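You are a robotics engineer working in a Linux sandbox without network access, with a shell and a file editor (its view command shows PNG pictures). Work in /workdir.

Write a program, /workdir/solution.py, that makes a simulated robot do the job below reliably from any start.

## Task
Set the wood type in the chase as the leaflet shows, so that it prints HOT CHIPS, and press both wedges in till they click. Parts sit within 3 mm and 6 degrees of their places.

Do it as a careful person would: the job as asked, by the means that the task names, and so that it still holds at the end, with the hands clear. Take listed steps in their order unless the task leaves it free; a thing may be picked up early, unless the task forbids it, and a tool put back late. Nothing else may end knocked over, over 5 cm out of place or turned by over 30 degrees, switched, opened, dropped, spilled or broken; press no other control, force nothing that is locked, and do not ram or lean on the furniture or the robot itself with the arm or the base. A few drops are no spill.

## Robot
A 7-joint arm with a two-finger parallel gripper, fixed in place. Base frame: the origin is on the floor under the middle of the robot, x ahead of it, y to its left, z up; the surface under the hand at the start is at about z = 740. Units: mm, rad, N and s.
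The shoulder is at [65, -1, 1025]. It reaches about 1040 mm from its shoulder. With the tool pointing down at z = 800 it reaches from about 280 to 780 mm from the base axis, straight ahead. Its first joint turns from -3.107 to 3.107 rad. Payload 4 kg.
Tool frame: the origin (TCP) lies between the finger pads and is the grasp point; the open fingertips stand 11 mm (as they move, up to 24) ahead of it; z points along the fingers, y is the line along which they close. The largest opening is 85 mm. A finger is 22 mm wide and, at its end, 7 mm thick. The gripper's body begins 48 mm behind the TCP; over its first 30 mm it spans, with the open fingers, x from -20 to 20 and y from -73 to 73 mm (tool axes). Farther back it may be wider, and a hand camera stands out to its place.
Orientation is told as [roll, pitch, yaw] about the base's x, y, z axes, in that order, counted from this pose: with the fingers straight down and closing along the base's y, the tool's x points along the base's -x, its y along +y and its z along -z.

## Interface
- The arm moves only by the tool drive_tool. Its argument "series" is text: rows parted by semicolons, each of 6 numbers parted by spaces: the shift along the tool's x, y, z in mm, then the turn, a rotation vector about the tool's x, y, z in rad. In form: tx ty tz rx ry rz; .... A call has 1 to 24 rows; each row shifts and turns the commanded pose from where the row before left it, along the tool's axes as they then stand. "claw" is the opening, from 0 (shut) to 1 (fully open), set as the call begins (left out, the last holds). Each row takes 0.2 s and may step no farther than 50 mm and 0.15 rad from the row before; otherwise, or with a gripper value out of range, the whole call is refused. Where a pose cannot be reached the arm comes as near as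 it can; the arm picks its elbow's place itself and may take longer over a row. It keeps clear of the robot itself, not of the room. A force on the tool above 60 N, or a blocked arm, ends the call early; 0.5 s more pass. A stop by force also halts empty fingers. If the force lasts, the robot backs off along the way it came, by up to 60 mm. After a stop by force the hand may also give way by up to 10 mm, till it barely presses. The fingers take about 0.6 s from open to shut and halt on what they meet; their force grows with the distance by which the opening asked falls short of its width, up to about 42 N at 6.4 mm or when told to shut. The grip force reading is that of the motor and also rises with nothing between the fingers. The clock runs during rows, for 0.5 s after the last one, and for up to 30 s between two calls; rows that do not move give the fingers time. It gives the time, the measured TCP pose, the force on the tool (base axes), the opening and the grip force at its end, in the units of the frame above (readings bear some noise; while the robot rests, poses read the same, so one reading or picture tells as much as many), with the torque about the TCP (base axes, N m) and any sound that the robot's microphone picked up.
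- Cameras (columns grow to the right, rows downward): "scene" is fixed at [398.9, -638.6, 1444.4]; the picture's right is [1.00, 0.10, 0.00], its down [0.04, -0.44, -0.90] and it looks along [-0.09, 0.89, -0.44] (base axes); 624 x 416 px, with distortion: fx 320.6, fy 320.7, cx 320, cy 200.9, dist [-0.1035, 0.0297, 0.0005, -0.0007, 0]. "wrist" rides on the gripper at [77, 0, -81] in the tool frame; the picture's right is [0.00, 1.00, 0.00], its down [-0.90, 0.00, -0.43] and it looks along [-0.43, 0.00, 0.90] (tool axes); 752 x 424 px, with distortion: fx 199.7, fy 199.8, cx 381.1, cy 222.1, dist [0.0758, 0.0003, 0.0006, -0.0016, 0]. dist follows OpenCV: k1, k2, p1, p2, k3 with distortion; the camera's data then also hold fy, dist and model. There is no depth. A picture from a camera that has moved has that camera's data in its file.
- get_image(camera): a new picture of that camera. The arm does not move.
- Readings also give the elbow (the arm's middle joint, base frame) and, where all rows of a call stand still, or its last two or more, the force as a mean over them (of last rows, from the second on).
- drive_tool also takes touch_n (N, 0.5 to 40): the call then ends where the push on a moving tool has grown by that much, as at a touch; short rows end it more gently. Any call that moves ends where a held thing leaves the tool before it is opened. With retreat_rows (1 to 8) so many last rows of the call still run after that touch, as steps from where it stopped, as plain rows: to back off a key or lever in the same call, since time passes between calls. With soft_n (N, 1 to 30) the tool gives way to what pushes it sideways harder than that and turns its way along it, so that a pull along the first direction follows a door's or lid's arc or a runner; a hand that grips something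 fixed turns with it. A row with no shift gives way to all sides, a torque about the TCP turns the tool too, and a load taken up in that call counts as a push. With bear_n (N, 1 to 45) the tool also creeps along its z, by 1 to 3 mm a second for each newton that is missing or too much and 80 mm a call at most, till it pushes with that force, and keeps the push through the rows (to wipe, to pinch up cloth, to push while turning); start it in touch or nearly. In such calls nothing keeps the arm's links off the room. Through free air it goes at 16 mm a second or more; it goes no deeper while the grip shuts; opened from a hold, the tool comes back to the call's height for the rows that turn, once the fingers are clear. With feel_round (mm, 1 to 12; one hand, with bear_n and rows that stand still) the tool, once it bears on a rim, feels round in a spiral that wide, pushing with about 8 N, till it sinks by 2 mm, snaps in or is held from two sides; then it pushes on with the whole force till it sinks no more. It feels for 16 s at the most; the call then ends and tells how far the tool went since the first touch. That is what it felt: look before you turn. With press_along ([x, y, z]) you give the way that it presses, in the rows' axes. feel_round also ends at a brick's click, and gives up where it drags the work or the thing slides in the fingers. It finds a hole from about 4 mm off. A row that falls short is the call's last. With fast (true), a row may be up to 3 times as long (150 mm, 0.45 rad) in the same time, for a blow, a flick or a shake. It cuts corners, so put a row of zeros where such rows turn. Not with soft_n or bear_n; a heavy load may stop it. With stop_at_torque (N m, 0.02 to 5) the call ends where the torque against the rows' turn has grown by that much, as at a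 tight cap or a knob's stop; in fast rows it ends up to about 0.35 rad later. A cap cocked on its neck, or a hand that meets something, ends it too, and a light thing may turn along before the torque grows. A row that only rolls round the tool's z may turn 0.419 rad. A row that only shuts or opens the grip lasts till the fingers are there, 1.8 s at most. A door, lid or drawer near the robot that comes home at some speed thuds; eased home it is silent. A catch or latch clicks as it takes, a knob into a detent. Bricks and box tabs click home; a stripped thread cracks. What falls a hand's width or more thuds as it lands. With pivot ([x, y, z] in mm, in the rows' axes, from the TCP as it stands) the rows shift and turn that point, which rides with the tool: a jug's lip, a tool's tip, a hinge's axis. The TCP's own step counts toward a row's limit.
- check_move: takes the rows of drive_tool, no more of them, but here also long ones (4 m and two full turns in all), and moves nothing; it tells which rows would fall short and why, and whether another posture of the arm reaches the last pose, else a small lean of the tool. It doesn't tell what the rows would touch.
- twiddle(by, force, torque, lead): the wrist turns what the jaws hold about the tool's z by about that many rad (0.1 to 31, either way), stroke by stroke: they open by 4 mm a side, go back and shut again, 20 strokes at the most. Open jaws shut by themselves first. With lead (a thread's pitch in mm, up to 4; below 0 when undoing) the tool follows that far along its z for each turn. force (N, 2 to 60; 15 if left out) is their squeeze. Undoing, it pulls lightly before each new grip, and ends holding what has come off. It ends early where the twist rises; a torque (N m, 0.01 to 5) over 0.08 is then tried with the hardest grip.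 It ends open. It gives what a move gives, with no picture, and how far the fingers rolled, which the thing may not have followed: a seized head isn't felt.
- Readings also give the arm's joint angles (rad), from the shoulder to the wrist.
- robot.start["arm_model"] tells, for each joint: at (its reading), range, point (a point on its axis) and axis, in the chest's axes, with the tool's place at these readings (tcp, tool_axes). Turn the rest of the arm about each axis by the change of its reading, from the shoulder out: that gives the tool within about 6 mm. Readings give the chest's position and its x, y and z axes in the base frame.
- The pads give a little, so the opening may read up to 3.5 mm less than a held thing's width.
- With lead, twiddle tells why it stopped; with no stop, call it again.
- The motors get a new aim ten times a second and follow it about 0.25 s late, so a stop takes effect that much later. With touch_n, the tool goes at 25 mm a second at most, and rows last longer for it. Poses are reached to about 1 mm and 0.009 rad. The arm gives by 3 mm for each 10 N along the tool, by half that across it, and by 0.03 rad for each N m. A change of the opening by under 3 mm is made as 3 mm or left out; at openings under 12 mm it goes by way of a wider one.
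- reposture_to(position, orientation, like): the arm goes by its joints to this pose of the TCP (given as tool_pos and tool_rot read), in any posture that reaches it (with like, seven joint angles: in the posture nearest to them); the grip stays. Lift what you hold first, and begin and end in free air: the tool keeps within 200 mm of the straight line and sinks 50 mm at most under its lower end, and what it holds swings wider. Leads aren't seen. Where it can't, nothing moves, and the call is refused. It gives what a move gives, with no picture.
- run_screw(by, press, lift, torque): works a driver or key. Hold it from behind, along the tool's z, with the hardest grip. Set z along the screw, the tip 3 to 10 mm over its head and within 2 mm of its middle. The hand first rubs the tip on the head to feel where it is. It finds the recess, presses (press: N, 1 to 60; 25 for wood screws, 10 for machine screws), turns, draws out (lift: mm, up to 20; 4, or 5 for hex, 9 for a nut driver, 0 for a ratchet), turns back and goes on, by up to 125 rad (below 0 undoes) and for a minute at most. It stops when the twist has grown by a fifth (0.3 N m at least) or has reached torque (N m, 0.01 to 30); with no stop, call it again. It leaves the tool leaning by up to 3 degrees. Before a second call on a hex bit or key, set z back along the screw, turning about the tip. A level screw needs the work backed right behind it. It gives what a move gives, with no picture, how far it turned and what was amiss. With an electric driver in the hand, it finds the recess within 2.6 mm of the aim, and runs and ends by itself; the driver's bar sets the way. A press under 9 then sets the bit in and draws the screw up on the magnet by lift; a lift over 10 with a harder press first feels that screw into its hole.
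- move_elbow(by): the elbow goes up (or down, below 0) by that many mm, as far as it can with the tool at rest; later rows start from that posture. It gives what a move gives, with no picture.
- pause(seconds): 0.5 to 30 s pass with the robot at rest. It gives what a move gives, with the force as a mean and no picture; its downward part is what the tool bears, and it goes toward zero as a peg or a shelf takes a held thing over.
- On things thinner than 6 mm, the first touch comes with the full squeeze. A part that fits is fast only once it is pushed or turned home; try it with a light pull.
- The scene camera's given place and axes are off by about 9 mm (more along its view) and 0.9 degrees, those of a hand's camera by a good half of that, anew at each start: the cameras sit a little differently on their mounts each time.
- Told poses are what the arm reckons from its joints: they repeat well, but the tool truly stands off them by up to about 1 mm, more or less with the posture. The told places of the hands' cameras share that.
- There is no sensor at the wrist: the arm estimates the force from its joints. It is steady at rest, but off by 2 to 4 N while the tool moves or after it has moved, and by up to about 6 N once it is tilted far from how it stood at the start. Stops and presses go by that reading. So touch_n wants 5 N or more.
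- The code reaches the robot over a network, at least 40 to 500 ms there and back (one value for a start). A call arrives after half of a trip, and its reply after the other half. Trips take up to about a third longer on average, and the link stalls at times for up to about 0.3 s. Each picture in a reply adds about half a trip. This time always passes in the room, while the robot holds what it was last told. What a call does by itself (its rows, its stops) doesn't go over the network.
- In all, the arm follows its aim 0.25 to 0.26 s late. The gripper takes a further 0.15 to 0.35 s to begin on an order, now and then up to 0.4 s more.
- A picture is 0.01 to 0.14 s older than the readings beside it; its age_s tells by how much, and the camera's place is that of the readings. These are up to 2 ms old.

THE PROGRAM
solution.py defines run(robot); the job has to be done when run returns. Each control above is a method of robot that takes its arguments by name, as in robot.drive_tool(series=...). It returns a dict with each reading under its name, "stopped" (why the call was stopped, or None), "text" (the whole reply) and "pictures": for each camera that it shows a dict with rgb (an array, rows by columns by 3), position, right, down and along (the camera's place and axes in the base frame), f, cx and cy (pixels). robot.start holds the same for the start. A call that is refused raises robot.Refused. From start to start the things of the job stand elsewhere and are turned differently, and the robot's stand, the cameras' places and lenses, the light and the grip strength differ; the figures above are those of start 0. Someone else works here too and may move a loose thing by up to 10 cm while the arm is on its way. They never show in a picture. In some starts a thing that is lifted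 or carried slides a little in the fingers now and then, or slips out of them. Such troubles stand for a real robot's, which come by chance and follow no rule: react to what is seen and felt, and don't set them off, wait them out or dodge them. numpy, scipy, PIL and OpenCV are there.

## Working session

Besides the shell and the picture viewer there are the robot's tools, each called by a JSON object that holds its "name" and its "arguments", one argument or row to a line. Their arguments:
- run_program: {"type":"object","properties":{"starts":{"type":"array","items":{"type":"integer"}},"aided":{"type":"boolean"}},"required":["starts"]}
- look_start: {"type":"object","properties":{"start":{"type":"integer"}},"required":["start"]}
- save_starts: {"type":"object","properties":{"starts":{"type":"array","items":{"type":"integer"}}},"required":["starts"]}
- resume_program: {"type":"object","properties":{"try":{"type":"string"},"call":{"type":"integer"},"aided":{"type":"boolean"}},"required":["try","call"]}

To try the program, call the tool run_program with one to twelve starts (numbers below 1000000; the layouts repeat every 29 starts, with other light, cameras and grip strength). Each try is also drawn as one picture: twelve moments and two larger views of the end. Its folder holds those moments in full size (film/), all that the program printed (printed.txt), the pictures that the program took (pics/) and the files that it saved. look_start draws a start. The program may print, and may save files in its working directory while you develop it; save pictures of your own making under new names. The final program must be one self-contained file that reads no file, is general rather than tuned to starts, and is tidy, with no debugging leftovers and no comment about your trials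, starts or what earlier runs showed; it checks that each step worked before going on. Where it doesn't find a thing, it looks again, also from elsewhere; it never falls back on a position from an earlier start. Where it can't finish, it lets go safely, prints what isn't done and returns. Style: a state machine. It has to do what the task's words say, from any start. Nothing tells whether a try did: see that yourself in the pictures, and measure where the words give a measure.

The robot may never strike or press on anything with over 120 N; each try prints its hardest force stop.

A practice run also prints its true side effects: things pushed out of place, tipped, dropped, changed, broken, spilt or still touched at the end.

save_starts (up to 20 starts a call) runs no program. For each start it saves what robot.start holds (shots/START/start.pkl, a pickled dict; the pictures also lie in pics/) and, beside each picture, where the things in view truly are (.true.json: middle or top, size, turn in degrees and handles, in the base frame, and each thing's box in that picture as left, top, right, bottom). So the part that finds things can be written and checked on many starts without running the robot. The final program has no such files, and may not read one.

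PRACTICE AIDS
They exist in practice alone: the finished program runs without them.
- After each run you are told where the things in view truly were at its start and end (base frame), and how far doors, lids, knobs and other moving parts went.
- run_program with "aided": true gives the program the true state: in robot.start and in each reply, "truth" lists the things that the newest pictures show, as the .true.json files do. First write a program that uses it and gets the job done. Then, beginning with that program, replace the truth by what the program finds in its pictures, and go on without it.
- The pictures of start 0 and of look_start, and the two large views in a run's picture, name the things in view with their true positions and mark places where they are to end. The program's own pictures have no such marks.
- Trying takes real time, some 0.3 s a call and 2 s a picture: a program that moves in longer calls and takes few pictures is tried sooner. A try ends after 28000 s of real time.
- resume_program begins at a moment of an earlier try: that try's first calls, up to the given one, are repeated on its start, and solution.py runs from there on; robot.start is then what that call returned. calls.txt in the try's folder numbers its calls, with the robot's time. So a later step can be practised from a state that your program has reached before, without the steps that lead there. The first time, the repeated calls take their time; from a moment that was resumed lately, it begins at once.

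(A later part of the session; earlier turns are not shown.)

```bash
cd /workdir/dev; cat src/10_base.py src/20_arm.py src/30_view.py
```

```text
"""Sets the wood type HOT CHIPS in the chase and locks both lines with their wedges."""
from collections import Counter
from enum import Enum, auto
from functools import cache

import cv2
import numpy as np
from scipy.ndimage import map_coordinates
from scipy.optimize import least_squares
from scipy.spatial.transform import Rotation

PI = np.pi
UP = np.array([0.0, 0.0, 1.0])
TOOL_DOWN = np.diag([-1.0, 1.0, -1.0])
TABLE_GUESS = 740.0
FULL_OPENING = 85.0

# The chase. Its frame: origin on the table under the middle of the channels,
# x along them to the right, y towards the narrow channel.
FLOOR, RIM = 8.0, 20.0
INNER_HALF_LENGTH = 83.0
OUTER_HALF = (97.0, 59.7)
PLATE_HALF = (113.0, 63.0)
NARROW, WIDE = (14.6, 45.6), (-45.6, 1.4)


class Trouble(Exception):
    """A step did not work."""


def wrap(angle):
    return (angle + PI) % (2 * PI) - PI


def heading(yaw):
    return np.array([np.cos(yaw), np.sin(yaw), 0.0])


def turn(axis, angle):
    return Rotation.from_euler(axis, angle).as_matrix()


class Frame:
    """A place and three axes (the columns of rot)."""

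    def __init__(self, pos, rot=None):
        self.pos = np.array(pos, float)
        self.rot = np.eye(3) if rot is None else np.array(rot, float)

    @classmethod
    def flat(cls, pos, yaw):
        return cls(pos, turn("z", yaw))

    @property
    def yaw(self):
        return np.arctan2(self.rot[1, 0], self.rot[0, 0])

    def out(self, points):
        return np.asarray(points, float) @ self.rot.T + self.pos

    def into(self, points):
        return (np.asarray(points, float) - self.pos) @ self.rot

    def __mul__(self, other):
        return Frame(self.out(other.pos), self.rot @ other.rot)

    def inverse(self):
        return Frame(-self.pos @ self.rot, self.rot.T)

    def shifted(self, by):
        return Frame(self.pos + by, self.rot)

    def nudged(self, by):
        """Moved by a shift (mm) and a turn (hundredths of a rad) along its own axes."""
        return self * Frame(by[:3], Rotation.from_rotvec(np.asarray(by[3:6]) / 100).as_matrix())

    def angle_to(self, other):
        return Rotation.from_matrix(self.rot.T @ other.rot).magnitude()


def tool_frame(pos, yaw, pitch=0.0, roll=0.0):
    """A tool pose. The camera stands behind the heading yaw; a positive pitch raises it."""
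    return Frame(pos, Rotation.from_euler("xyz", [roll, pitch, yaw]).as_matrix() @ TOOL_DOWN)


def tool_angles(frame):
    return Rotation.from_matrix(frame.rot @ TOOL_DOWN).as_euler("xyz")


def tip_reach(opening):
    """How far the fingertips stand ahead of the TCP."""
    sine = 0.656 - (FULL_OPENING - opening) / 114
    return 11 + 57 * (np.sqrt(1 - sine ** 2) - 0.755)


class Arm:
    """Drives the tool to poses given in the base frame."""

    UPPER_ARM, FOREARM, HAND = 420.0, 315.0, 310.0

    def __init__(self, robot):
        self.robot = robot
        self.reply = robot.start
        self.aim = self.pose
        self.arrivals = 1
        self.clicks = 0
        self.shoulder = np.array(robot.start["arm_model"]["point"][0]) + robot.start["chest position"]

    @property
    def pose(self):
        roll, pitch, yaw = self.reply["tool_rot"]
        return tool_frame(self.reply["tool_pos"], yaw, pitch, roll)

    @property
    def opening(self):
        return self.reply["grip_width"]

    @property
    def force(self):
        return np.array(self.reply["force"])

    def bearing(self, pos):
        return np.arctan2(pos[1] - self.shoulder[1], pos[0] - self.shoulder[0])

    def wrist_angle(self, frame):
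        """About where the last joint stands at a pose."""
        return wrap(PI + tool_angles(frame)[2] - self.bearing(frame.out(-UP * self.HAND)))

    def reaches(self, frame, spare=0.0):
        """Whether the arm, elbow up, takes a pose within the ranges of its joints, with an angle to spare."""
        wrist = frame.out(-UP * self.HAND)
        span = np.linalg.norm(wrist - self.shoulder)
        if not 290 + 100 * spare < span < 718 - 100 * spare:
            return False
        slope = np.arcsin((wrist - self.shoulder)[2] / span) - np.arccos(
            (span ** 2 + self.FOREARM ** 2 - self.UPPER_ARM ** 2) / (2 * span * self.FOREARM))
        x, y, z = (heading(self.bearing(wrist)) * np.cos(slope) + UP * np.sin(slope)) @ frame.rot
        return (0.3 + spare < np.arccos(z) < 1.9 - spare
                and max(abs(np.arctan2(y, x)), abs(self.wrist_angle(frame))) < 2.83 - spare)

    def path(self, start, goal, step, swing=0.14):
        """Poses from start to goal, turning the way round that the last joint allows."""
        first, last = tool_angles(start), tool_angles(goal)
        change = wrap(last - first)
        if abs(change[2]) > 0.1 or np.linalg.norm(goal.pos - start.pos) > 50:
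            now = self.reply["joint angles"][6] if start is self.aim else self.wrist_angle(start)
            wanted = self.wrist_angle(goal) - now + wrap(self.bearing(goal.pos) - self.bearing(start.pos))
            change[2] += 2 * PI * np.round((wanted - change[2]) / (2 * PI))
        count = int(np.ceil(max(np.linalg.norm(goal.pos - start.pos) / step, np.abs(change).sum() / swing, 1)))
        poses = []
        for share in np.arange(1, count + 1) / count:
            roll, pitch, yaw = first + change * share
            poses.append(tool_frame(start.pos + (goal.pos - start.pos) * share, yaw, pitch, roll))
        return poses

    def drive(self, poses, **options):
        """Runs through the poses, one a row. Tells whether it got to the end."""
        for first in range(0, len(poses), 24):
            chain = [self.aim] + poses[first:first + 24]
            steps = [before.inverse() * after for before, after in zip(chain, chain[1:])]
            rows = [" ".join(f"{value:.5f}" for value in (*step.pos, *Rotation.from_matrix(step.rot).as_rotvec()))
                    for step in steps]
            self.reply = self.robot.drive_tool(series="; ".join(rows), **options)
            self.aim = chain[-1]
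            self.clicks += any(sound in str(self.reply.get("heard")) for sound in ("snap", "click"))
            if self.reply["stopped"]:
                self.aim, self.arrivals = self.pose, 0
                return False
        return True

    def move(self, *goals, step=40.0, **options):
        """Goes through the goals in straight lines. Tells whether nothing stopped it."""
        poses = []
        for goal in goals:
            poses += self.path(poses[-1] if poses else self.aim, goal, step)
        return self.drive(poses, **options)

    def travel(self, *goals, step=40.0, **options):
        """A move through free air, which has to arrive."""
        if not self.move(*goals, step=step, **options):
            raise Trouble(f"the arm was stopped on its way ({self.reply['stopped']})")
        for _ in range(2):
            pose = self.pose
            far = np.linalg.norm(pose.pos - self.aim.pos) > 2 or pose.angle_to(self.aim) > 0.02
            if far and self.arrivals and self.drive([self.aim] * 2):
                pose = self.pose
                far = np.linalg.norm(pose.pos - self.aim.pos) > 2 or pose.angle_to(self.aim) > 0.02
            # Rows count from the commanded pose, which a stop resets: the readings tell it anew.
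            self.arrivals = 1 if far else min(self.arrivals + 1, 6)
            miss = self.aim.inverse() * pose
            self.aim = self.aim.nudged(np.r_[miss.pos, 100 * Rotation.from_matrix(miss.rot).as_rotvec()] / self.arrivals)
            if not far:
                return
            if np.linalg.norm(pose.pos - goals[-1].pos) > 25 or not self.move(goals[-1], step=step):
                break
        raise Trouble("the arm does not reach its pose")

    def rest(self, seconds):
        self.reply = self.robot.pause(seconds=seconds)

    def set_opening(self, width):
        self.drive([self.aim], claw=float(np.clip(width / FULL_OPENING, 0, 1)))


class View:
    """One picture of the wrist camera, with the pose that it was taken from."""

    def __init__(self, picture, tool, opening, mount_error):
        self.rgb = np.asarray(picture["rgb"], np.float32) / 255
        self.grey = cv2.GaussianBlur(self.rgb.mean(2), (0, 0), 0.5)
        axes = np.array([picture["right"], picture["down"], picture["along"]], float).T
        self.told = Frame(picture["position"], Rotation.from_matrix(axes).as_matrix())
        self.camera = self.told.nudged(mount_error)
        self.focal = np.array([picture["f"], picture.get("fy", picture["f"])])
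        self.centre = np.array([picture["cx"], picture["cy"]])
        self.dist = np.array(picture.get("dist", np.zeros(5)), float)
        self.tool, self.opening = tool, opening
        self.clear = self.unhidden()
        colour_maps(self)

    def project(self, points, camera=None):
        local = (camera or self.camera).into(points)
        depth = np.maximum(local[..., 2], 1e-3)
        x, y = np.clip(local[..., 0] / depth, -3, 3), np.clip(local[..., 1] / depth, -3, 3)
        k1, k2, p1, p2, k3 = self.dist
        r2 = x * x + y * y
        gain = 1 + r2 * (k1 + r2 * (k2 + r2 * k3))
        bent = [x * gain + 2 * p1 * x * y + p2 * (r2 + 2 * x * x), y * gain + p1 * (r2 + 2 * y * y) + 2 * p2 * x * y]
        return np.stack(bent, -1) * self.focal + self.centre

    def unhidden(self):
        """1 where the hand does not hide the room."""
        mask = np.ones(self.grey.shape, np.uint8)
        tip, inner = tip_reach(self.opening), self.opening / 2
        for side in (-1, 1):
            for half_x, (near, far), (low, high) in ((12, (inner - 1, inner + 9), (tip - 38, tip + 1)),
                                                     (13, (inner, inner + 16), (tip - 38, tip - 10)),
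                                                     (20, (min(inner, 10), 75), (-60, tip - 40))):
                corners = [[x, side * y, z] for x in (-half_x, half_x) for y in (near, far) for z in (low, high)]
                outline = cv2.convexHull(self.project(self.tool.out(corners)).round().astype(np.int32))
                cv2.fillConvexPoly(mask, outline, 0)
        return mask

    def hide(self, points):
        """Leaves out whatever lies behind or within a body that has these points all over it."""
        points = points[self.camera.into(points)[:, 2] > 10]
        if len(points) > 2:
            cv2.fillConvexPoly(self.clear, cv2.convexHull(self.project(points).round().astype(np.int32)), 0)

    def shows(self, points):
        """The share of the points that are in plain view."""
        return self.sample(self.clear, points[None]).mean()

    def sample(self, image, points):
        """The image at points of the room (rows by columns by 3); 0 outside the picture."""
        pixels = self.project(points).astype(np.float32)
        return cv2.remap(image, pixels[..., 0], pixels[..., 1], cv2.INTER_LINEAR)

    def find_edges(self, image, points, tangents, normals, reach):
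        """Looks up to reach pixels across each model edge for the steepest rise along its normal.

        Gives the pixels found, the directions across, and the size of each rise (0: none)."""
        pixels = self.project(points)
        along = self.project(points + 0.5 * tangents) - pixels
        along /= np.linalg.norm(along, axis=1, keepdims=True) + 1e-9
        across = np.c_[-along[:, 1], along[:, 0]]
        across *= np.sign(((self.project(points + 0.5 * normals) - pixels) * across).sum(1))[:, None]
        steps = np.arange(-reach - 1, reach + 1.01, 0.25)
        grid = (pixels[:, None, None] + steps[:, None, None] * across[:, None, None]
                + np.arange(-1.5, 2)[:, None] * along[:, None, None])
        where = [grid[..., 1], grid[..., 0]]
        profile = map_coordinates(image, where, order=1).mean(2)
        seen = map_coordinates(self.clear, where, order=0).all((1, 2))
        rise = profile[:, 8:] - profile[:, :-8]
        best, peak = rise.argmax(1), rise.max(1)
        weight = np.clip(rise - 0.6 * peak[:, None], 0, None) * (abs(np.arange(rise.shape[1]) - best[:, None]) < 8)
        offset = weight @ steps[4:-4] / (weight.sum(1) + 1e-9)
        return pixels + across * offset[:, None], across, peak * seen * (best > 0) * (best < rise.shape[1] - 1)


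def plane_grid(frame, half_x, half_y, pitch):
    """Points on a frame's x-y plane: columns go along x, rows along y."""
    x, y = np.meshgrid(np.arange(-half_x, half_x + pitch / 2, pitch), np.arange(-half_y, half_y + pitch / 2, pitch))
    return frame.out(np.stack([x, y, np.zeros_like(x)], -1))
```

```bash
cd /workdir/dev; cat src/70_plan.py
```

```text
def box_points(xs, ys, zs, spacing):
    """Points on the faces of a box."""
    axes = [np.linspace(low, high, int((high - low) / spacing) + 2) for low, high in (xs, ys, zs)]
    grid = np.stack(np.meshgrid(*axes, indexing="ij"), -1)
    skin = np.ones(grid.shape[:3], bool)
    skin[1:-1, 1:-1, 1:-1] = False
    return grid[skin]


CAMERA_ON_HAND, LINE_OF_SIGHT = np.array([77.0, 0, -81]), np.array([-0.358, 0, 0.934])
HAND_BODY = np.vstack([box_points(*box, 14) for box in (
    ((-20, 20), (-62, 62), (-95, -45)), ((-38, 38), (-38, 38), (-340, -95)), ((-55, -35), (-20, 20), (-122, -82)),
    ((62, 102), (-20, 20), (-118, -76)), ((35, 82), (-46, 46), (-168, -132)))])


@cache
def finger_points(opening, closed):
    """Points around the room that the fingers sweep from the opening to closed (tool frame)."""
    inner, tip = opening / 2, tip_reach(closed)
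    finger = np.vstack([box_points((-11, 11), (closed / 2, inner + 7), (tip - 38, tip), 3.5),
                        box_points((-8, 8), (inner, inner + 14), (tip - 38, tip - 12), 6),
                        box_points((-19, 19), (inner, inner + 31), (-60, tip - 42), 10)])
    return np.vstack([finger, finger * [1, -1, 1]])


class Obstacle:
    """A box between two corners of a frame, of which the hand keeps clear by a margin."""

    def __init__(self, frame, low, high, margin=0.0):
        self.frame = frame * Frame(np.add(low, high) / 2)
        self.half, self.margin = np.subtract(high, low) / 2, margin

    def gaps(self, points):
        beyond = np.abs(self.frame.into(points)) - self.half
        return np.linalg.norm(np.maximum(beyond, 0), axis=1) + np.minimum(beyond.max(1), 0) - self.margin


def chase_obstacles(chase):
    (outer_x, outer_y), inner = OUTER_HALF, INNER_HALF_LENGTH
    walls = [((-outer_x, low), (outer_x, high)) for low, high in ((-outer_y, WIDE[0]), (WIDE[1], NARROW[0]), (NARROW[1], outer_y))]
    walls += [((-outer_x, -outer_y), (-inner, outer_y)), ((inner, -outer_y), (outer_x, outer_y))]
    return [Obstacle(chase, [-PLATE_HALF[0], -PLATE_HALF[1], -20], [*PLATE_HALF, FLOOR], 0.5),
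            *(Obstacle(chase, [*low, 0], [*high, RIM]) for low, high in walls)]


def line_of(kind):
    return next(entry for entry in LINES if kind in entry[1])


def place_of(kind):
    """The channel of a part, and its pose in the chase's frame."""
    channel, line = line_of(kind)
    widths = [member.width for member in line]
    gap = (2 * INNER_HALF_LENGTH - sum(widths)) / len(line)
    index = line.index(kind)
    x = -INNER_HALF_LENGTH + sum(widths[:index]) + gap * (index + 1) + kind.width / 2
    return channel, Frame([x, np.mean(channel), FLOOR])


class Grasp:
    """A tool pose at which the fingers close on a part along a line, and what the part is taken for.

    The fingertips go down its sides by a depth, opened by a slack. The hand leans about the line by a pitch,
    and along it by a roll, in which case the pads tilt the part as they close."""

    HOVER = 42.0
    CHASE_DEPTH = TYPE_HEIGHT - (RIM - FLOOR) - 1.3

    def __init__(self, part, purpose, across, pitch, depth, roll=0.0, slack=9.0):
        self.part, self.purpose, self.pitch = part, purpose, pitch
        self.yaw = np.arctan2(across[1], across[0]) - PI / 2
        axes = turn("z", self.yaw) @ turn("x", np.arcsin(across[2]) + roll)
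        ahead, line, up = axes.T
        self.width = np.ptp(part.corners @ across)
        self.opening = min(np.ptp(part.corners @ line) + slack, FULL_OPENING)
        self.gripped = moved(part.kind, part.pose, np.r_[0, 0, 0, 20 * roll * ahead])
        self.merit = 0.9 * depth + 0.4 * slack - 8 * abs(roll)
        to_top = ((part.kind.box.max(0) - part.kind.middle) / (np.abs(up @ part.pose.rot) + 1e-6)).min()
        to_bottom = ((part.middle - part.corners) @ up).max() - 3 - 11 * abs(np.sin(pitch))
        to_back = ((part.middle - part.corners) @ ahead).max() - 11 if purpose == "tip" else np.inf
        tips = part.middle - up * min(depth - to_top, to_bottom) - ahead * min(5 * np.sin(pitch), to_back)
        self.tool = Frame(tips, axes @ turn("y", pitch) @ TOOL_DOWN) * Frame(-UP * tip_reach(self.width))
        self.held = self.tool.inverse() * self.gripped
        self.above = self.tool.shifted(UP * self.HOVER)
        self.was_blocked = False


class Planner:
    """Chooses grasps, places on the table and views that leave the hand room."""

    ENOUGH, AMPLE = 1.5, 8.0

    def __init__(self, arm, chase, leaflet, loose, placed, failed):
        self.arm, self.chase, self.table, self.loose, self.failed = arm, chase, chase.pos[2], loose, failed
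        self.fixed = chase_obstacles(chase)
        self.fixed.append(Obstacle(leaflet * SHEET, [-SHEET_HALF_WIDTH, 0, -150], [SHEET_HALF_WIDTH, SHEET_LENGTH, 0], 6))
        self.movable = {part.kind: Obstacle(part.pose, part.kind.box.min(0), part.kind.box.max(0))
                        for part in [*loose.values(), *placed.values()]}

    def gaps(self, points, kind):
        others = [obstacle for other, obstacle in self.movable.items() if other is not kind]
        return np.min([obstacle.gaps(points) for obstacle in self.fixed + others], 0)

    def room(self, tool, grasp):
        """How far the opened hand keeps from other things, and its body from the table."""
        fingers, body = tool.out(finger_points(round(grasp.opening), round(grasp.width))), tool.out(HAND_BODY)
        if fingers[:, 2].min() < self.table + 1:
            return -np.inf
        return min(self.gaps(np.vstack([fingers, body]), grasp.part.kind).min(), body[:, 2].min() - self.table - 6, self.AMPLE)

    def onward_grasps(self, part):
        """The grasps that take a part from the table into the chase, or tip it a quarter turn towards upright."""
        if not part.lies_flat(self.table):
            return []
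        _, across, top = (part.levelled() @ part.pose.rot).T
        if part.rest == "upright":
            return [Grasp(part, "insert", sign * across, 0.0, 14 if part.kind.is_wedge else Grasp.CHASE_DEPTH) for sign in (1, -1)]
        lines = [across, -across] if part.rest == "head" else [np.cross(UP, top)]
        return [Grasp(part, "tip", line, pitch, 18) for line in lines for pitch in (0.95, 0.85)]

    def shifting_grasps(self, part, cramped):
        """The grasps that take a part to a better place. For a cramped place there are more of them."""
        depths = (18,) if part.lies_flat(self.table) and not cramped else (18, 13, 9, 6)
        ways = ((0, 9), (0, 5), (0.2, 7), (-0.2, 7), (0.35, 7), (-0.35, 7)) if cramped else ((0, 9),)
        return [Grasp(part, "shift", across, pitch, depth, roll, slack)
                for across in np.vstack([part.pose.rot.T, -part.pose.rot.T]) if abs(across[2]) < 0.6
                for pitch in (0, 0.15, -0.15, 0.3, -0.3, 0.45, 0.6, 0.75, 0.9, 1.05)
                for depth in depths for roll, slack in ways]

    def best(self, grasps, least):
        """The grasp in reach that is rated best, among those with the least room that is asked."""
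        rated = []
        for grasp in grasps:
            if self.arm.reaches(grasp.tool) and self.arm.reaches(grasp.above):
                room = min(self.room(grasp.tool, grasp), self.room(grasp.above, grasp))
                room -= 4 * sum(np.linalg.norm(tool.pos - grasp.tool.pos) < 3 and tool.angle_to(grasp.tool) < 0.5
                                for tool in self.failed)
                turning = abs(wrap(grasp.yaw - tool_angles(self.arm.aim)[2]))
                leaning = np.arccos(-grasp.tool.rot[2, 2].clip(-1, 1)) * (grasp.purpose == "shift")
                if room >= least:
                    rated.append((room + grasp.merit - 4 * leaning - 0.4 * turning, grasp))
        return max(rated, key=lambda entry: entry[0])[1] if rated else None

    def grasp_for(self, kind):
        """The next grasp that brings a part on: of the part itself, or of a neighbour that is in the way."""
        part = self.loose[kind]
        near = [other for other in self.loose.values() if 0 < np.linalg.norm(other.middle - part.middle) < 130]
        for cramped, least in ((False, self.ENOUGH), (True, self.ENOUGH), (True, -1), (True, -5)):
            shifting = self.shifting_grasps(part, cramped)
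            grasp = self.best(self.onward_grasps(part), least) or self.best(shifting, least)
            for other in near:
                obstacle = self.movable.pop(other.kind)
                if not grasp and self.best(shifting, least + 1):
                    grasp = self.best(self.shifting_grasps(other, cramped), least)
                self.movable[other.kind] = obstacle
            if grasp:
                return grasp
        return None

    def free_place(self, grasp):
        """The tool pose that sets the held part on the table where it can be taken for its next step."""
        kind = grasp.part.kind
        axis = grasp.held.rot[:, np.abs(grasp.held.rot[1]).argmin()]
        pitches = (np.arctan2(axis[0], -axis[2]) + 0.75) % (PI / 2) - 0.75 + np.array([0, PI / 2])
        pitch = pitches[np.abs(pitches - grasp.pitch + PI / 2 * (grasp.purpose == "tip")).argmin()]
        spots = np.array([[x, y, 0] for x in range(-300, 301, 30) for y in range(-165, 36, 25)], float)
        free = self.gaps(self.chase.out(spots + 10 * UP), kind)
        liking = np.minimum(free, 75) - 0.08 * np.linalg.norm(spots - [0, -125, 0], axis=1)
        best = (-np.inf, None)
        for spot in self.chase.out(spots[np.argsort(-liking)[:120]]):
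            if any(np.linalg.norm((tool.pos - spot)[:2]) < 50 for tool in self.failed):
                continue
            for swing in (0.5, -0.5, 0.75, -0.75, 0.25, -0.25, 1.0, 0.625, -0.625, 0.375, -0.375):
                tool = tool_frame([0, 0, 0], self.arm.bearing(spot) + swing * PI, pitch)
                part = Part(kind, tool * grasp.held, 1.0)
                shift = spot - part.middle * [1, 1, 0] - UP * part.corners[:, 2].min()
                tool, part = tool.shifted(shift), Part(kind, part.pose.shifted(shift), 1.0)
                if not (self.arm.reaches(tool) and self.arm.reaches(tool.shifted(UP * 70))):
                    continue
                room = min(self.room(tool, grasp), self.gaps(part.corners, kind).min() - 12)
                if room > best[0]:
                    onward = [self.room(step.tool, step) for step in self.onward_grasps(part)
                              if self.arm.reaches(step.tool, 0.08) and self.arm.reaches(step.above, 0.08)]
                    best = max(best, (min(room, max(onward + [0.0])), tool), key=lambda entry: entry[0])
                if best[0] >= self.AMPLE - 1:
                    return best[1]
        if best[0] < 0:
            raise Trouble(f"there is no room to set the {kind.name} down")
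        return best[1]

    def stands_round(self, place):
        """Up to three tool poses from which the camera has a clear view of a place, each from another side."""
        hand, distance, stands = np.vstack([HAND_BODY, finger_points(FULL_OPENING, FULL_OPENING)]), 210, []
        inward = self.arm.bearing(place) + PI
        for yaw in inward + np.arange(16) * PI / 8:
            for pitch in (-0.15, 0.15, 0.5, 0.8):
                tool = tool_frame([0, 0, 0], yaw, pitch)
                ray = tool.rot @ LINE_OF_SIGHT
                tool = tool.shifted(place - distance * ray - tool.out(CAMERA_ON_HAND))
                if (self.arm.reaches(tool, 0.05) and self.gaps(tool.out(hand), None).min() > 12
                        and self.gaps(place - np.outer(np.linspace(60, distance, 8), ray), None).min() > 0):
                    stands.append((tool, ray, pitch))
        chosen = []
        for side in (2.0, 0.0, -2.0):
            wanted = 0.5 * heading(inward + side) - 0.87 * UP
            if stands:
                tool, taken, _ = min(stands, key=lambda stand: np.linalg.norm(stand[1] - wanted) + 0.2 * stand[2])
                chosen.append(tool)
                stands = [stand for stand in stands if np.linalg.norm(stand[1] - taken) > 0.3]
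        return chosen
```

```bash
cd /workdir/dev; cat src/90_main.py
```

```text
class State(Enum):
    FIND_CHASE = auto()
    CALIBRATE = auto()
    SURVEY = auto()
    CHOOSE = auto()
    LOCATE = auto()
    SEARCH = auto()
    PICK = auto()
    SET_DOWN = auto()
    INSERT = auto()
    CHECK = auto()
    ADJUST = auto()
    PRESS = auto()
    REVIEW = auto()
    RECOVER = auto()
    GIVE_UP = auto()
    LEAVE = auto()
    DONE = auto()


class Typesetter:
    """The state machine. Each state is a method of its name, which gives the next state."""

    CARRY_HEIGHT = 50.0
    MOST_VISITS = {State.FIND_CHASE: 3, State.SURVEY: 3, State.PRESS: 3, State.ADJUST: 5, State.RECOVER: 10}

    def __init__(self, robot):
        self.robot = robot
        self.arm = Arm(robot)
        self.mount_error = np.zeros(6)
        self.chase = self.leaflet = None
        self.sightings = []    # what the pictures showed of loose parts
        self.loose = {}        # the best of these, by kind
        self.placed = {}       # the parts in the chase, by kind
        self.done = set()      # the kinds that were seen in their places
        self.clicked = set()   # the wedges that were heard to click
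        self.failed = []       # tool poses at which the hand met something
        self.suspects = []     # places with something that may be a tumbled part
        self.kind = None       # the kind that the current step of the leaflet sets
        self.plan = None       # the grasp to make next
        self.grasp = None      # the grasp by which a part is held
        self.sought = None     # a kind to search for, and a place to begin
        self.found = None      # the part that the latest search found
        self.reviewed = True   # whether the chase was looked over since it last changed
        self.upset = False     # whether something has gone wrong since then
        self.visits = Counter()

    def run(self):
        state = State.FIND_CHASE
        while state is not State.DONE:
            self.visits[state, self.kind] += 1
            if self.visits[state, self.kind] > self.MOST_VISITS.get(state, 25):
                state = State.GIVE_UP
            try:
                state = getattr(self, state.name.lower())()
            except (Trouble, self.robot.Refused) as trouble:
                print(f"{state.name}: {trouble}")
                state = {State.GIVE_UP: State.LEAVE, State.LEAVE: State.DONE}.get(state, State.RECOVER)
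        left = [kind.name for kind in KINDS if not self.is_finished(kind)]
        print("Not done: " + ", ".join(left) if left else "The type is set and both wedges have clicked.")

    # Seeing

    @property
    def table(self):
        return self.chase.pos[2]

    def is_finished(self, kind):
        return kind in self.done and (kind in self.clicked or not kind.is_wedge)

    def look(self):
        picture = self.robot.get_image(camera="wrist")["pictures"]["wrist"]
        return View(picture, self.arm.pose, self.arm.opening, self.mount_error)

    def remember(self, sightings):
        self.sightings, self.loose = sightings, sort_out(sightings)

    def forget(self, part):
        """Drops the sightings of a part's kind, and those at its place."""
        self.remember([other for other in self.sightings if other.kind is not part.kind and not overlap(part, other)])

    def observe(self, view, around, radius):
        """The loose parts that a view shows around a place. The nearer and the less hidden, the more weight they get."""
        view.hide(self.leaflet.out(SHEET_POINTS))
        aside = [*self.placed.values(), *(part for part in self.loose.values() if not part.is_usual(self.table))]
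        for part in aside:
            view.hide(part.corners)
        kinds = [kind for kind in KINDS if all(part.kind is not kind for part in aside)]
        found = [part for part in recognise(view, self.table, around, radius, kinds)
                 if part.score > 0.5 and (np.abs(self.chase.into(part.middle)[:2]) > PLATE_HALF).any()]
        for part in found:
            part.weight = (part.score * (1 + view.shows(part.pose.out(part.kind.core))) / 2
                           - np.linalg.norm(part.middle - view.camera.pos) / 1000)
        return found

    def look_round(self, place):
        views = []
        for stand in self.planner().stands_round(np.array([*place[:2], self.table + 20])):
            self.go_to(stand, claw=1.0)
            views.append(self.look())
            views[-1].hide(self.leaflet.out(SHEET_POINTS))
        return views

    def look_at_held(self):
        """Takes the held part's place in the hand anew from a picture, as it may have slid."""
        self.check_hold()
        view, kind = self.look(), self.grasp.part.kind
        expected = Part(kind, view.tool * self.grasp.held, 1.0)
        across = view.tool.rot[:, 1]
        freedoms = np.array([[*np.cross(across, UP), 0, 0, 0], [0, 0, 0, *across]])
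        seen = Part(kind, refine([close_patch(view, expected)], kind, expected.pose, freedoms)[0], 1.0)
        if np.linalg.norm(seen.middle - expected.middle) > 6 or seen.pose.angle_to(expected.pose) * kind.width > 5:
            raise Trouble(f"the {kind.name} has slid in the fingers")
        self.grasp.held = view.tool.inverse() * expected.pose.shifted(seen.middle - expected.middle)

    def off_place(self, part):
        """How far a part is from its place, or None if it doesn't stand in its channel the right way round."""
        along, across, height = self.chase.into(part.pose.pos) - place_of(part.kind)[1].pos
        turned = (part.pose.yaw - self.chase.yaw + 1) % (PI if part.kind.symmetric else 2 * PI) - 1
        if part.pose.rot[2, 2] < 0.995 or abs(height) > 3 or abs(across) > 2.2 or abs(turned) > 0.09:
            return None
        return abs(along)

    def look_in_chase(self, view, kind):
        """Fits a set part to a view. Gives how far it is from its place, or None if it isn't seen in its channel."""
        last = self.placed[kind].pose
        patch = close_patch(view, self.placed[kind])
        starts = [Frame.flat([*last.pos[:2], self.table + FLOOR], last.yaw + way)
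                  for way in ((0,) if kind.symmetric else (0, PI))]
        poses = [refine([patch], kind, start, ON_LEVEL, margin=1.0, top_only=True)[0] for start in starts]
        part = max((Part(kind, pose, patch.agreement(kind, pose, -1.0, top_only=True)) for pose in poses),
                   key=lambda part: part.score)
        off = self.off_place(part) if part.score > 0.45 else None
        if off is not None:
            self.placed[kind] = part
        return off

    # Moving

    def at_chase(self, x, y, z, yaw=0.0, pitch=0.0):
        return tool_frame(self.chase.out([x, y, z]), self.chase.yaw + yaw, pitch)

    def over_place(self, kind, height):
        """The tool pose over a part's place, heading along the channel the way that is nearer."""
        x, y, _ = place_of(kind)[1].pos
        return self.at_chase(x, y, height, PI * np.round(wrap(tool_angles(self.arm.aim)[2] - self.chase.yaw) / PI))

    def planner(self):
        return Planner(self.arm, self.chase, self.leaflet, self.loose, self.placed, self.failed)

    def raised(self, tool):
        """The pose over a tool pose at which the hand, and what it holds, pass over the parts."""
        points = np.vstack([box_points((-11, 11), (-45, 45), (0, 24), 100), HAND_BODY])
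        if self.grasp:
            points = np.vstack([points, self.grasp.held.out(self.grasp.part.kind.box)])
        tops = [part.corners[:, 2].max() + 8 for part in self.loose.values()]
        return tool.shifted(UP * max(max(tops + [self.table + self.CARRY_HEIGHT]) - tool.out(points)[:, 2].min(), 0))

    def go_to(self, goal, **options):
        """Goes up, across and down to a pose, turning only well in front of the leaflet."""
        arm = self.arm
        start, end = self.raised(arm.aim), self.raised(goal)
        if np.linalg.norm(goal.pos - arm.aim.pos) < 15 and goal.angle_to(arm.aim) < 0.2:
            return arm.travel(goal, **options)
        if start.pos[2] > arm.aim.pos[2] + 3:
            arm.travel(start, step=25)
        route = [end]
        if start.angle_to(end) > 0.2 or np.linalg.norm(start.pos - end.pos) > 60:
            gates = [pose.shifted(self.leaflet.rot[:, 1] * min(-85 - self.leaflet.into(pose.pos)[1], 0)) for pose in (start, end)]
            if max(pose.rot[2, 2] for pose in gates) > -0.97 and start.angle_to(end) > 0.2:
                height = max(start.pos[2], end.pos[2], self.table + 105)
                gates = [gate.shifted(UP * (height - gate.pos[2])) for gate in gates]
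                middle = self.chase.into((gates[0].pos + gates[1].pos) / 2)
                hub = self.chase.out([np.clip(middle[0], -150, 150), np.clip(middle[1], -100, -40), middle[2]])
                gates[1:1] = [tool_frame(hub, tool_angles(gate)[2]) for gate in gates]
            route = gates + route
        arm.travel(*route, **options)
        if end.pos[2] > goal.pos[2] + 0.1:
            arm.travel(goal, step=20)

    def check_hold(self):
        if abs(self.arm.opening - self.grasp.width) > (3 if self.grasp.part.is_usual(self.table) else 7):
            raise Trouble(f"the {self.grasp.part.kind.name} is not in the grip as it should be")

    def has_lost_hold(self):
        """Gives the fingers time to shut on nothing."""
        self.arm.rest(1.0)
        return self.arm.opening < 8

    def held_height(self):
        """How far the held part's foot is above the channel's floor."""
        return self.chase.into((self.arm.pose * self.grasp.held).pos)[2] - FLOOR

    def release(self, opening):
        self.arm.set_opening(opening)
        self.grasp = None
        self.arm.travel(self.arm.aim.shifted(UP * Grasp.HOVER), step=15)

    def in_channel(self, x, y, z, tilt=0.0):
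        """The tool pose that puts the held part's near bottom edge at a place, y counted from the near wall."""
        kind = self.grasp.part.kind
        edge = Frame([x, place_of(kind)[0][0] + y, z], turn("x", tilt))
        return self.chase * edge * Frame([0, kind.depth / 2, 0]) * self.grasp.held.inverse()

    def face_up_the_chase(self):
        """A part that looks the same both ways is taken to stand the way that saves turning."""
        grasp = self.grasp
        if grasp.part.kind.symmetric and abs(wrap(tool_angles(self.in_channel(0, 0, 0))[2] - grasp.yaw)) > PI / 2:
            grasp.held = grasp.held * Frame.flat([0, 0, 0], PI)

    def leave_in_chase(self):
        kind = self.grasp.part.kind
        self.check_hold()
        self.placed[kind] = Part(kind, self.arm.pose * self.grasp.held, 1.0)
        self.reviewed = False
        self.release(self.grasp.width + 5)

    # The states

    def find_chase(self):
        arm = self.arm
        first = arm.bearing(arm.pose.pos)
        for swing in (None, 0, 0.6, -0.6, 1.2, -1.2)[self.visits[State.FIND_CHASE, None] - 1:]:
            if swing is not None:
                place = arm.shoulder * [1, 1, 0] + 430 * heading(first + swing) + (TABLE_GUESS + 320) * UP
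                arm.travel(tool_frame(place, first + swing - 1.2), claw=1.0)
            score, self.chase = spot_chase(self.look(), TABLE_GUESS)
            if score > 0.55:
                return State.CALIBRATE
        raise Trouble("the chase is not in sight")

    def calibrate(self):
        """Views the chase from all sides, which fixes its place and the camera's place on the hand."""
        views, self.mount_error = [], np.zeros(6)
        self.arm.travel(self.at_chase(0, -30, 300, 0.5), claw=1.0)
        for stand in ((0, -20, 200, 0.5), (0, 0, 100, 0.9), (0, 0, 100, 0), (-60, -10, 95, 0), (50, 0, 110, 0, 0.4),
                      (0, 0, 100, -PI / 2), (-90, -30, 150, -PI / 2), (90, -30, 150, -PI / 2),
                      (0, 0, 100, -PI), (60, -10, 95, -PI), (30, 0, 130, -PI, -0.35)):
            self.arm.travel(self.at_chase(*stand))
            views.append(self.look())
            if len(views) == 1:
                self.chase = spot_chase(views[0], TABLE_GUESS)[1]
            if len(views) in (1, 3, 6, 11):
                self.chase, self.mount_error, shares = fit_chase(views, self.chase, self.mount_error, (8, 5, 3, 2))
                if np.median(shares) < 0.5:
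                    raise Trouble("the chase's edges don't match")
        return State.SURVEY

    def survey(self):
        """Looks over the whole work area for the leaflet and the loose parts."""
        stands = [(x, -80, 190, -PI / 2, 0) for x in (-270, -90, 90, 270)]
        stands += [(x, 20, 190, -PI / 2, 0.5) for x in (270, 90, -90, -270)]
        middles = self.chase.out([[x, 110 if pitch else -90, 0] for x, _, _, _, pitch in stands])
        views = []
        for stand in stands:
            (self.go_to if self.leaflet else self.arm.travel)(self.at_chase(*stand), claw=1.0)
            views.append(self.look())
        for pair in (views[5:7], views[4:6], views[6:8]):
            if not self.leaflet:
                leaflet, score = spot_leaflet(pair, self.chase)
                self.leaflet = leaflet if score > 0.6 else None
        if not self.leaflet:
            raise Trouble("the leaflet is not in sight")
        self.remember([])
        self.remember([part for view, middle in zip(views, middles) for part in self.observe(view, middle, 180)])
        self.suspects = [self.chase.pos]
        for view, middle in zip(views, middles):
            for part in self.loose.values():
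                view.hide(part.corners)
            self.suspects += [place for place, _, _ in blobs(view, self.table, middle, 180)
                              if all(np.linalg.norm(place - other) > 60 for other in self.suspects)]
        return State.CHOOSE

    def choose(self):
        """Takes up the leaflet's next step, but first clears away a part that has landed on something.

        The chase is looked over before a wedge, after a mishap and at the end."""
        for part in self.loose.values():
            if not part.lies_flat(self.table):
                self.kind = part.kind
                return State.LOCATE
        kind = next((kind for kind in KINDS if not self.is_finished(kind)), None)
        if not self.reviewed and (self.upset or kind is None or kind.is_wedge and kind not in self.placed):
            return State.REVIEW
        if kind is None:
            return State.LEAVE
        self.kind = kind
        if kind not in self.placed:
            return State.LOCATE
        return State.PRESS if kind in self.done else State.CHECK

    def locate(self):
        """Plans a grasp and looks from just above it, till the plan fits what the look shows."""
        fresh = []
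        for _ in range(6):
            if self.kind not in self.loose:
                if not self.suspects:
                    return State.SURVEY
                self.sought = (self.kind, self.suspects.pop())
                return State.SEARCH
            self.plan = self.planner().grasp_for(self.kind)
            if not self.plan:
                part = self.loose[self.kind]
                if part is self.found:
                    raise Trouble(f"the {self.kind.name} can't be reached")
                break
            part, above = self.plan.part, self.plan.above
            if part is not self.found and not part.is_usual(self.table):
                break
            if (part in fresh and part.score > 0.66
                    and np.linalg.norm(above.pos - self.arm.aim.pos) < 12 and above.angle_to(self.arm.aim) < 0.2):
                return State.PICK
            self.go_to(above, claw=min(self.plan.opening + 12, FULL_OPENING) / FULL_OPENING)
            if not part.is_usual(self.table):
                return State.PICK
            view = self.look()
            fresh = self.observe(view, part.middle, 105)
            self.remember(fresh + [old for old in self.sightings if np.linalg.norm(old.middle - part.middle) > 90
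                                   or old is not part and view.shows(old.pose.out(old.kind.core)) < 0.8])
            if part.kind not in self.loose:
                break
        self.sought = (part.kind, part.middle)
        return State.SEARCH

    def search(self):
        """Looks from three sides for a part that may have been moved, or have tumbled or landed on something."""
        kind, place = self.sought
        self.remember([part for part in self.sightings if part.kind is not kind])
        views = self.look_round(place)
        if len(views) < 2:
            return State.CHOOSE
        part = find_anywhere(views, kind, [*self.placed.values(), *self.loose.values()], place, self.table)
        if part.score > 0.25 and np.linalg.norm((part.middle - place)[:2]) > 45:
            self.sought = (kind, part.middle)
            return State.SEARCH
        if part.score < 0.45:
            return State.CHOOSE
        off = self.off_place(part)
        if off is not None and off < 2.5:
            self.placed[kind] = part
            self.done.add(kind)
        else:
            self.found = part.laid_on(self.table) if part.lies_flat(self.table) else part
            self.found.weight = 2.0
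            self.remember(self.sightings + [self.found])
        return State.CHOOSE

    def pick(self):
        arm, grasp = self.arm, self.plan
        self.found = None
        arm.travel(grasp.tool.shifted(UP * 30), claw=grasp.opening / FULL_OPENING, step=6)
        if not arm.move(grasp.tool, step=5, touch_n=10):
            self.failed.append(grasp.tool)
            raise Trouble(f"the fingers met something on their way to the {grasp.part.kind.name}")
        arm.set_opening(0)
        across = arm.pose.rot[:, 1]
        grasp.held = arm.pose.inverse() * grasp.gripped.shifted(across * (across @ (arm.pose.pos - grasp.part.middle)))
        self.grasp = grasp
        try:
            self.check_hold()
        except Trouble:
            self.release(grasp.opening)
            raise
        self.forget(grasp.part)
        self.placed.pop(grasp.part.kind, None)
        self.clicked.discard(grasp.part.kind)
        return {"insert": State.INSERT, "adjust": State.ADJUST}.get(grasp.purpose, State.SET_DOWN)

    def set_down(self):
        """Sets the held part on a free place, tipped by a quarter turn if it was taken for that."""
        arm, grasp = self.arm, self.grasp
        tool = self.planner().free_place(grasp)
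        self.go_to(tool.shifted(UP * 40))
        if arm.move(tool.shifted(UP * 6), step=5, touch_n=8):
            arm.move(tool.shifted(-UP * 4), step=1.2, touch_n=6)
        if self.has_lost_hold():
            raise Trouble(f"the {grasp.part.kind.name} has slipped out")
        if arm.pose.pos[2] > tool.pos[2] + 12 and not grasp.was_blocked:
            grasp.was_blocked = True
            self.failed.append(tool)
            raise Trouble("the place on the table isn't free")
        part = Part(grasp.part.kind, tool * grasp.held, 1.0)
        self.release(grasp.opening)
        self.remember(self.sightings + [part])
        if grasp.part.is_usual(self.table) and not self.upset:
            return State.LOCATE
        self.sought = (part.kind, part.middle)
        return State.SEARCH

    def insert(self):
        """Enters a block with its near edge first, rights it at the wall and slides it to its place.

        A wedge finds its way by its taper."""
        arm, kind, at = self.arm, self.kind, self.in_channel
        x = place_of(kind)[1].pos[0]
        self.face_up_the_chase()
        if kind.is_wedge:
            clicks = arm.clicks
            for aside, push in ((0.3, 12), (1.0, 18)):
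                self.go_to(at(x + aside, 0.5, RIM + 18))
                self.look_at_held()
                arm.move(at(x + aside, 0.5, FLOOR - 1), step=3, touch_n=push)
                if self.held_height() < 6:
                    break
            if arm.clicks > clicks:
                self.clicked.add(kind)
        else:
            tilt, entry = 6.0 / kind.depth, x + 5
            self.go_to(at(entry, 2.7, RIM + 16, tilt))
            self.look_at_held()
            if not arm.move(at(entry, 2.7, RIM - 3.2, tilt), step=4, touch_n=10):
                raise Trouble(f"the {kind.name} met something on its way into the channel")
            arm.drive([at(entry, y, RIM - 3.2, tilt * share) for y, share in ((0, 1), (0, 0.7), (-0.2, 0.3), (-0.3, 0))])
            self.check_hold()
            arm.move(at(entry, 0.5, FLOOR + 1.8), step=2.5, touch_n=15)
        self.check_hold()
        if self.held_height() > 6:
            raise Trouble(f"the {kind.name} does not go down into the channel")
        if not kind.is_wedge:
            arm.move(at(x, 0.5, FLOOR + 1.2), step=2, touch_n=10)
        self.leave_in_chase()
        return State.CHECK

    def check(self):
        """Looks closely whether the current part sits in its place."""
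        kind = self.kind
        stand = self.over_place(kind, 90)
        if np.linalg.norm(stand.pos - self.arm.aim.pos) > 15:
            self.go_to(stand, claw=(kind.depth + 5) / FULL_OPENING)
        off = self.look_in_chase(self.look(), kind)
        if off is None:
            self.sought, self.upset = (kind, self.placed.pop(kind).middle), True
            return State.SEARCH
        locked = line_of(kind)[1][-1] in self.clicked
        if off > (2.5 if kind.is_wedge or self.visits[State.ADJUST, kind] > 1 else 1.4) and not locked:
            self.plan = Grasp(self.placed[kind], "adjust", stand.rot[:, 1], 0.0, Grasp.CHASE_DEPTH, slack=6)
            return State.PICK
        self.done.add(kind)
        return State.CHOOSE

    def adjust(self):
        """Slides the held part along its channel to its place."""
        x = place_of(self.kind)[1].pos[0]
        self.face_up_the_chase()
        now = self.chase.into((self.arm.aim * self.grasp.held).pos)[0]
        self.arm.move(self.in_channel(now, 0.5, FLOOR + 3), self.in_channel(x, 0.5, FLOOR + 3),
                      self.in_channel(x, 0.5, FLOOR + 1), step=1.5, touch_n=12)
        self.leave_in_chase()
        return State.CHECK

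    def press(self):
        """Presses the wedge with the shut fingertips, each time harder, till it clicks."""
        arm, kind = self.arm, self.kind
        top = FLOOR + kind.height + tip_reach(0)
        self.go_to(self.over_place(kind, top + 28), claw=0.0)
        clicks = arm.clicks
        arm.move(self.over_place(kind, top + 5), step=5, touch_n=10)
        for beyond in (14, 22, 30):
            if arm.clicks == clicks:
                arm.move(self.over_place(kind, top - beyond), step=2, touch_n=35)
        if arm.clicks > clicks:
            self.clicked.add(kind)
        self.reviewed = False
        arm.travel(self.over_place(kind, top + 30), step=10)
        if kind not in self.clicked:
            self.done.discard(kind)
            raise Trouble(f"the {kind.name} has not clicked")
        return State.CHOOSE

    def review(self):
        """Looks over all the set parts. Those that seem out of place are checked again."""
        if self.placed:
            self.go_to(self.at_chase(0, -45, 125, -PI / 2), claw=1.0)
            view = self.look()
            for kind in list(self.placed):
                off = self.look_in_chase(view, kind)
                if off is None or off > 2:
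                    self.done.discard(kind)
        self.reviewed, self.upset = True, False
        return State.CHOOSE

    def recover(self):
        """Lifts the hand clear. A part that is still held is set down, and one that has slipped out is searched for."""
        arm, grasp = self.arm, self.grasp
        if not self.leaflet:
            arm.travel(arm.aim.shifted(UP * max(TABLE_GUESS + 300 - arm.aim.pos[2], 0)))
            return State.FIND_CHASE
        self.reviewed, self.upset = False, True
        if grasp and self.has_lost_hold():
            self.grasp, self.sought, self.suspects = None, (grasp.part.kind, arm.pose.out(UP * 20)), []
        arm.travel(self.raised(arm.aim), step=15)
        if self.grasp:
            grasp.purpose = "shift"
            return State.SET_DOWN
        return State.SEARCH if grasp else State.CHOOSE

    def give_up(self):
        """Lowers what is held till it rests on something, and lets go."""
        arm = self.arm
        if self.grasp:
            arm.move(arm.aim.shifted(UP * (self.table - arm.aim.pos[2])), step=3, touch_n=8)
            self.release(self.grasp.opening)
        return State.LEAVE

    def leave(self):
        if self.leaflet:
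            self.go_to(self.at_chase(0, -60, 200, -PI / 2), claw=1.0)
        return State.DONE


def run(robot):
    Typesetter(robot).run()
```

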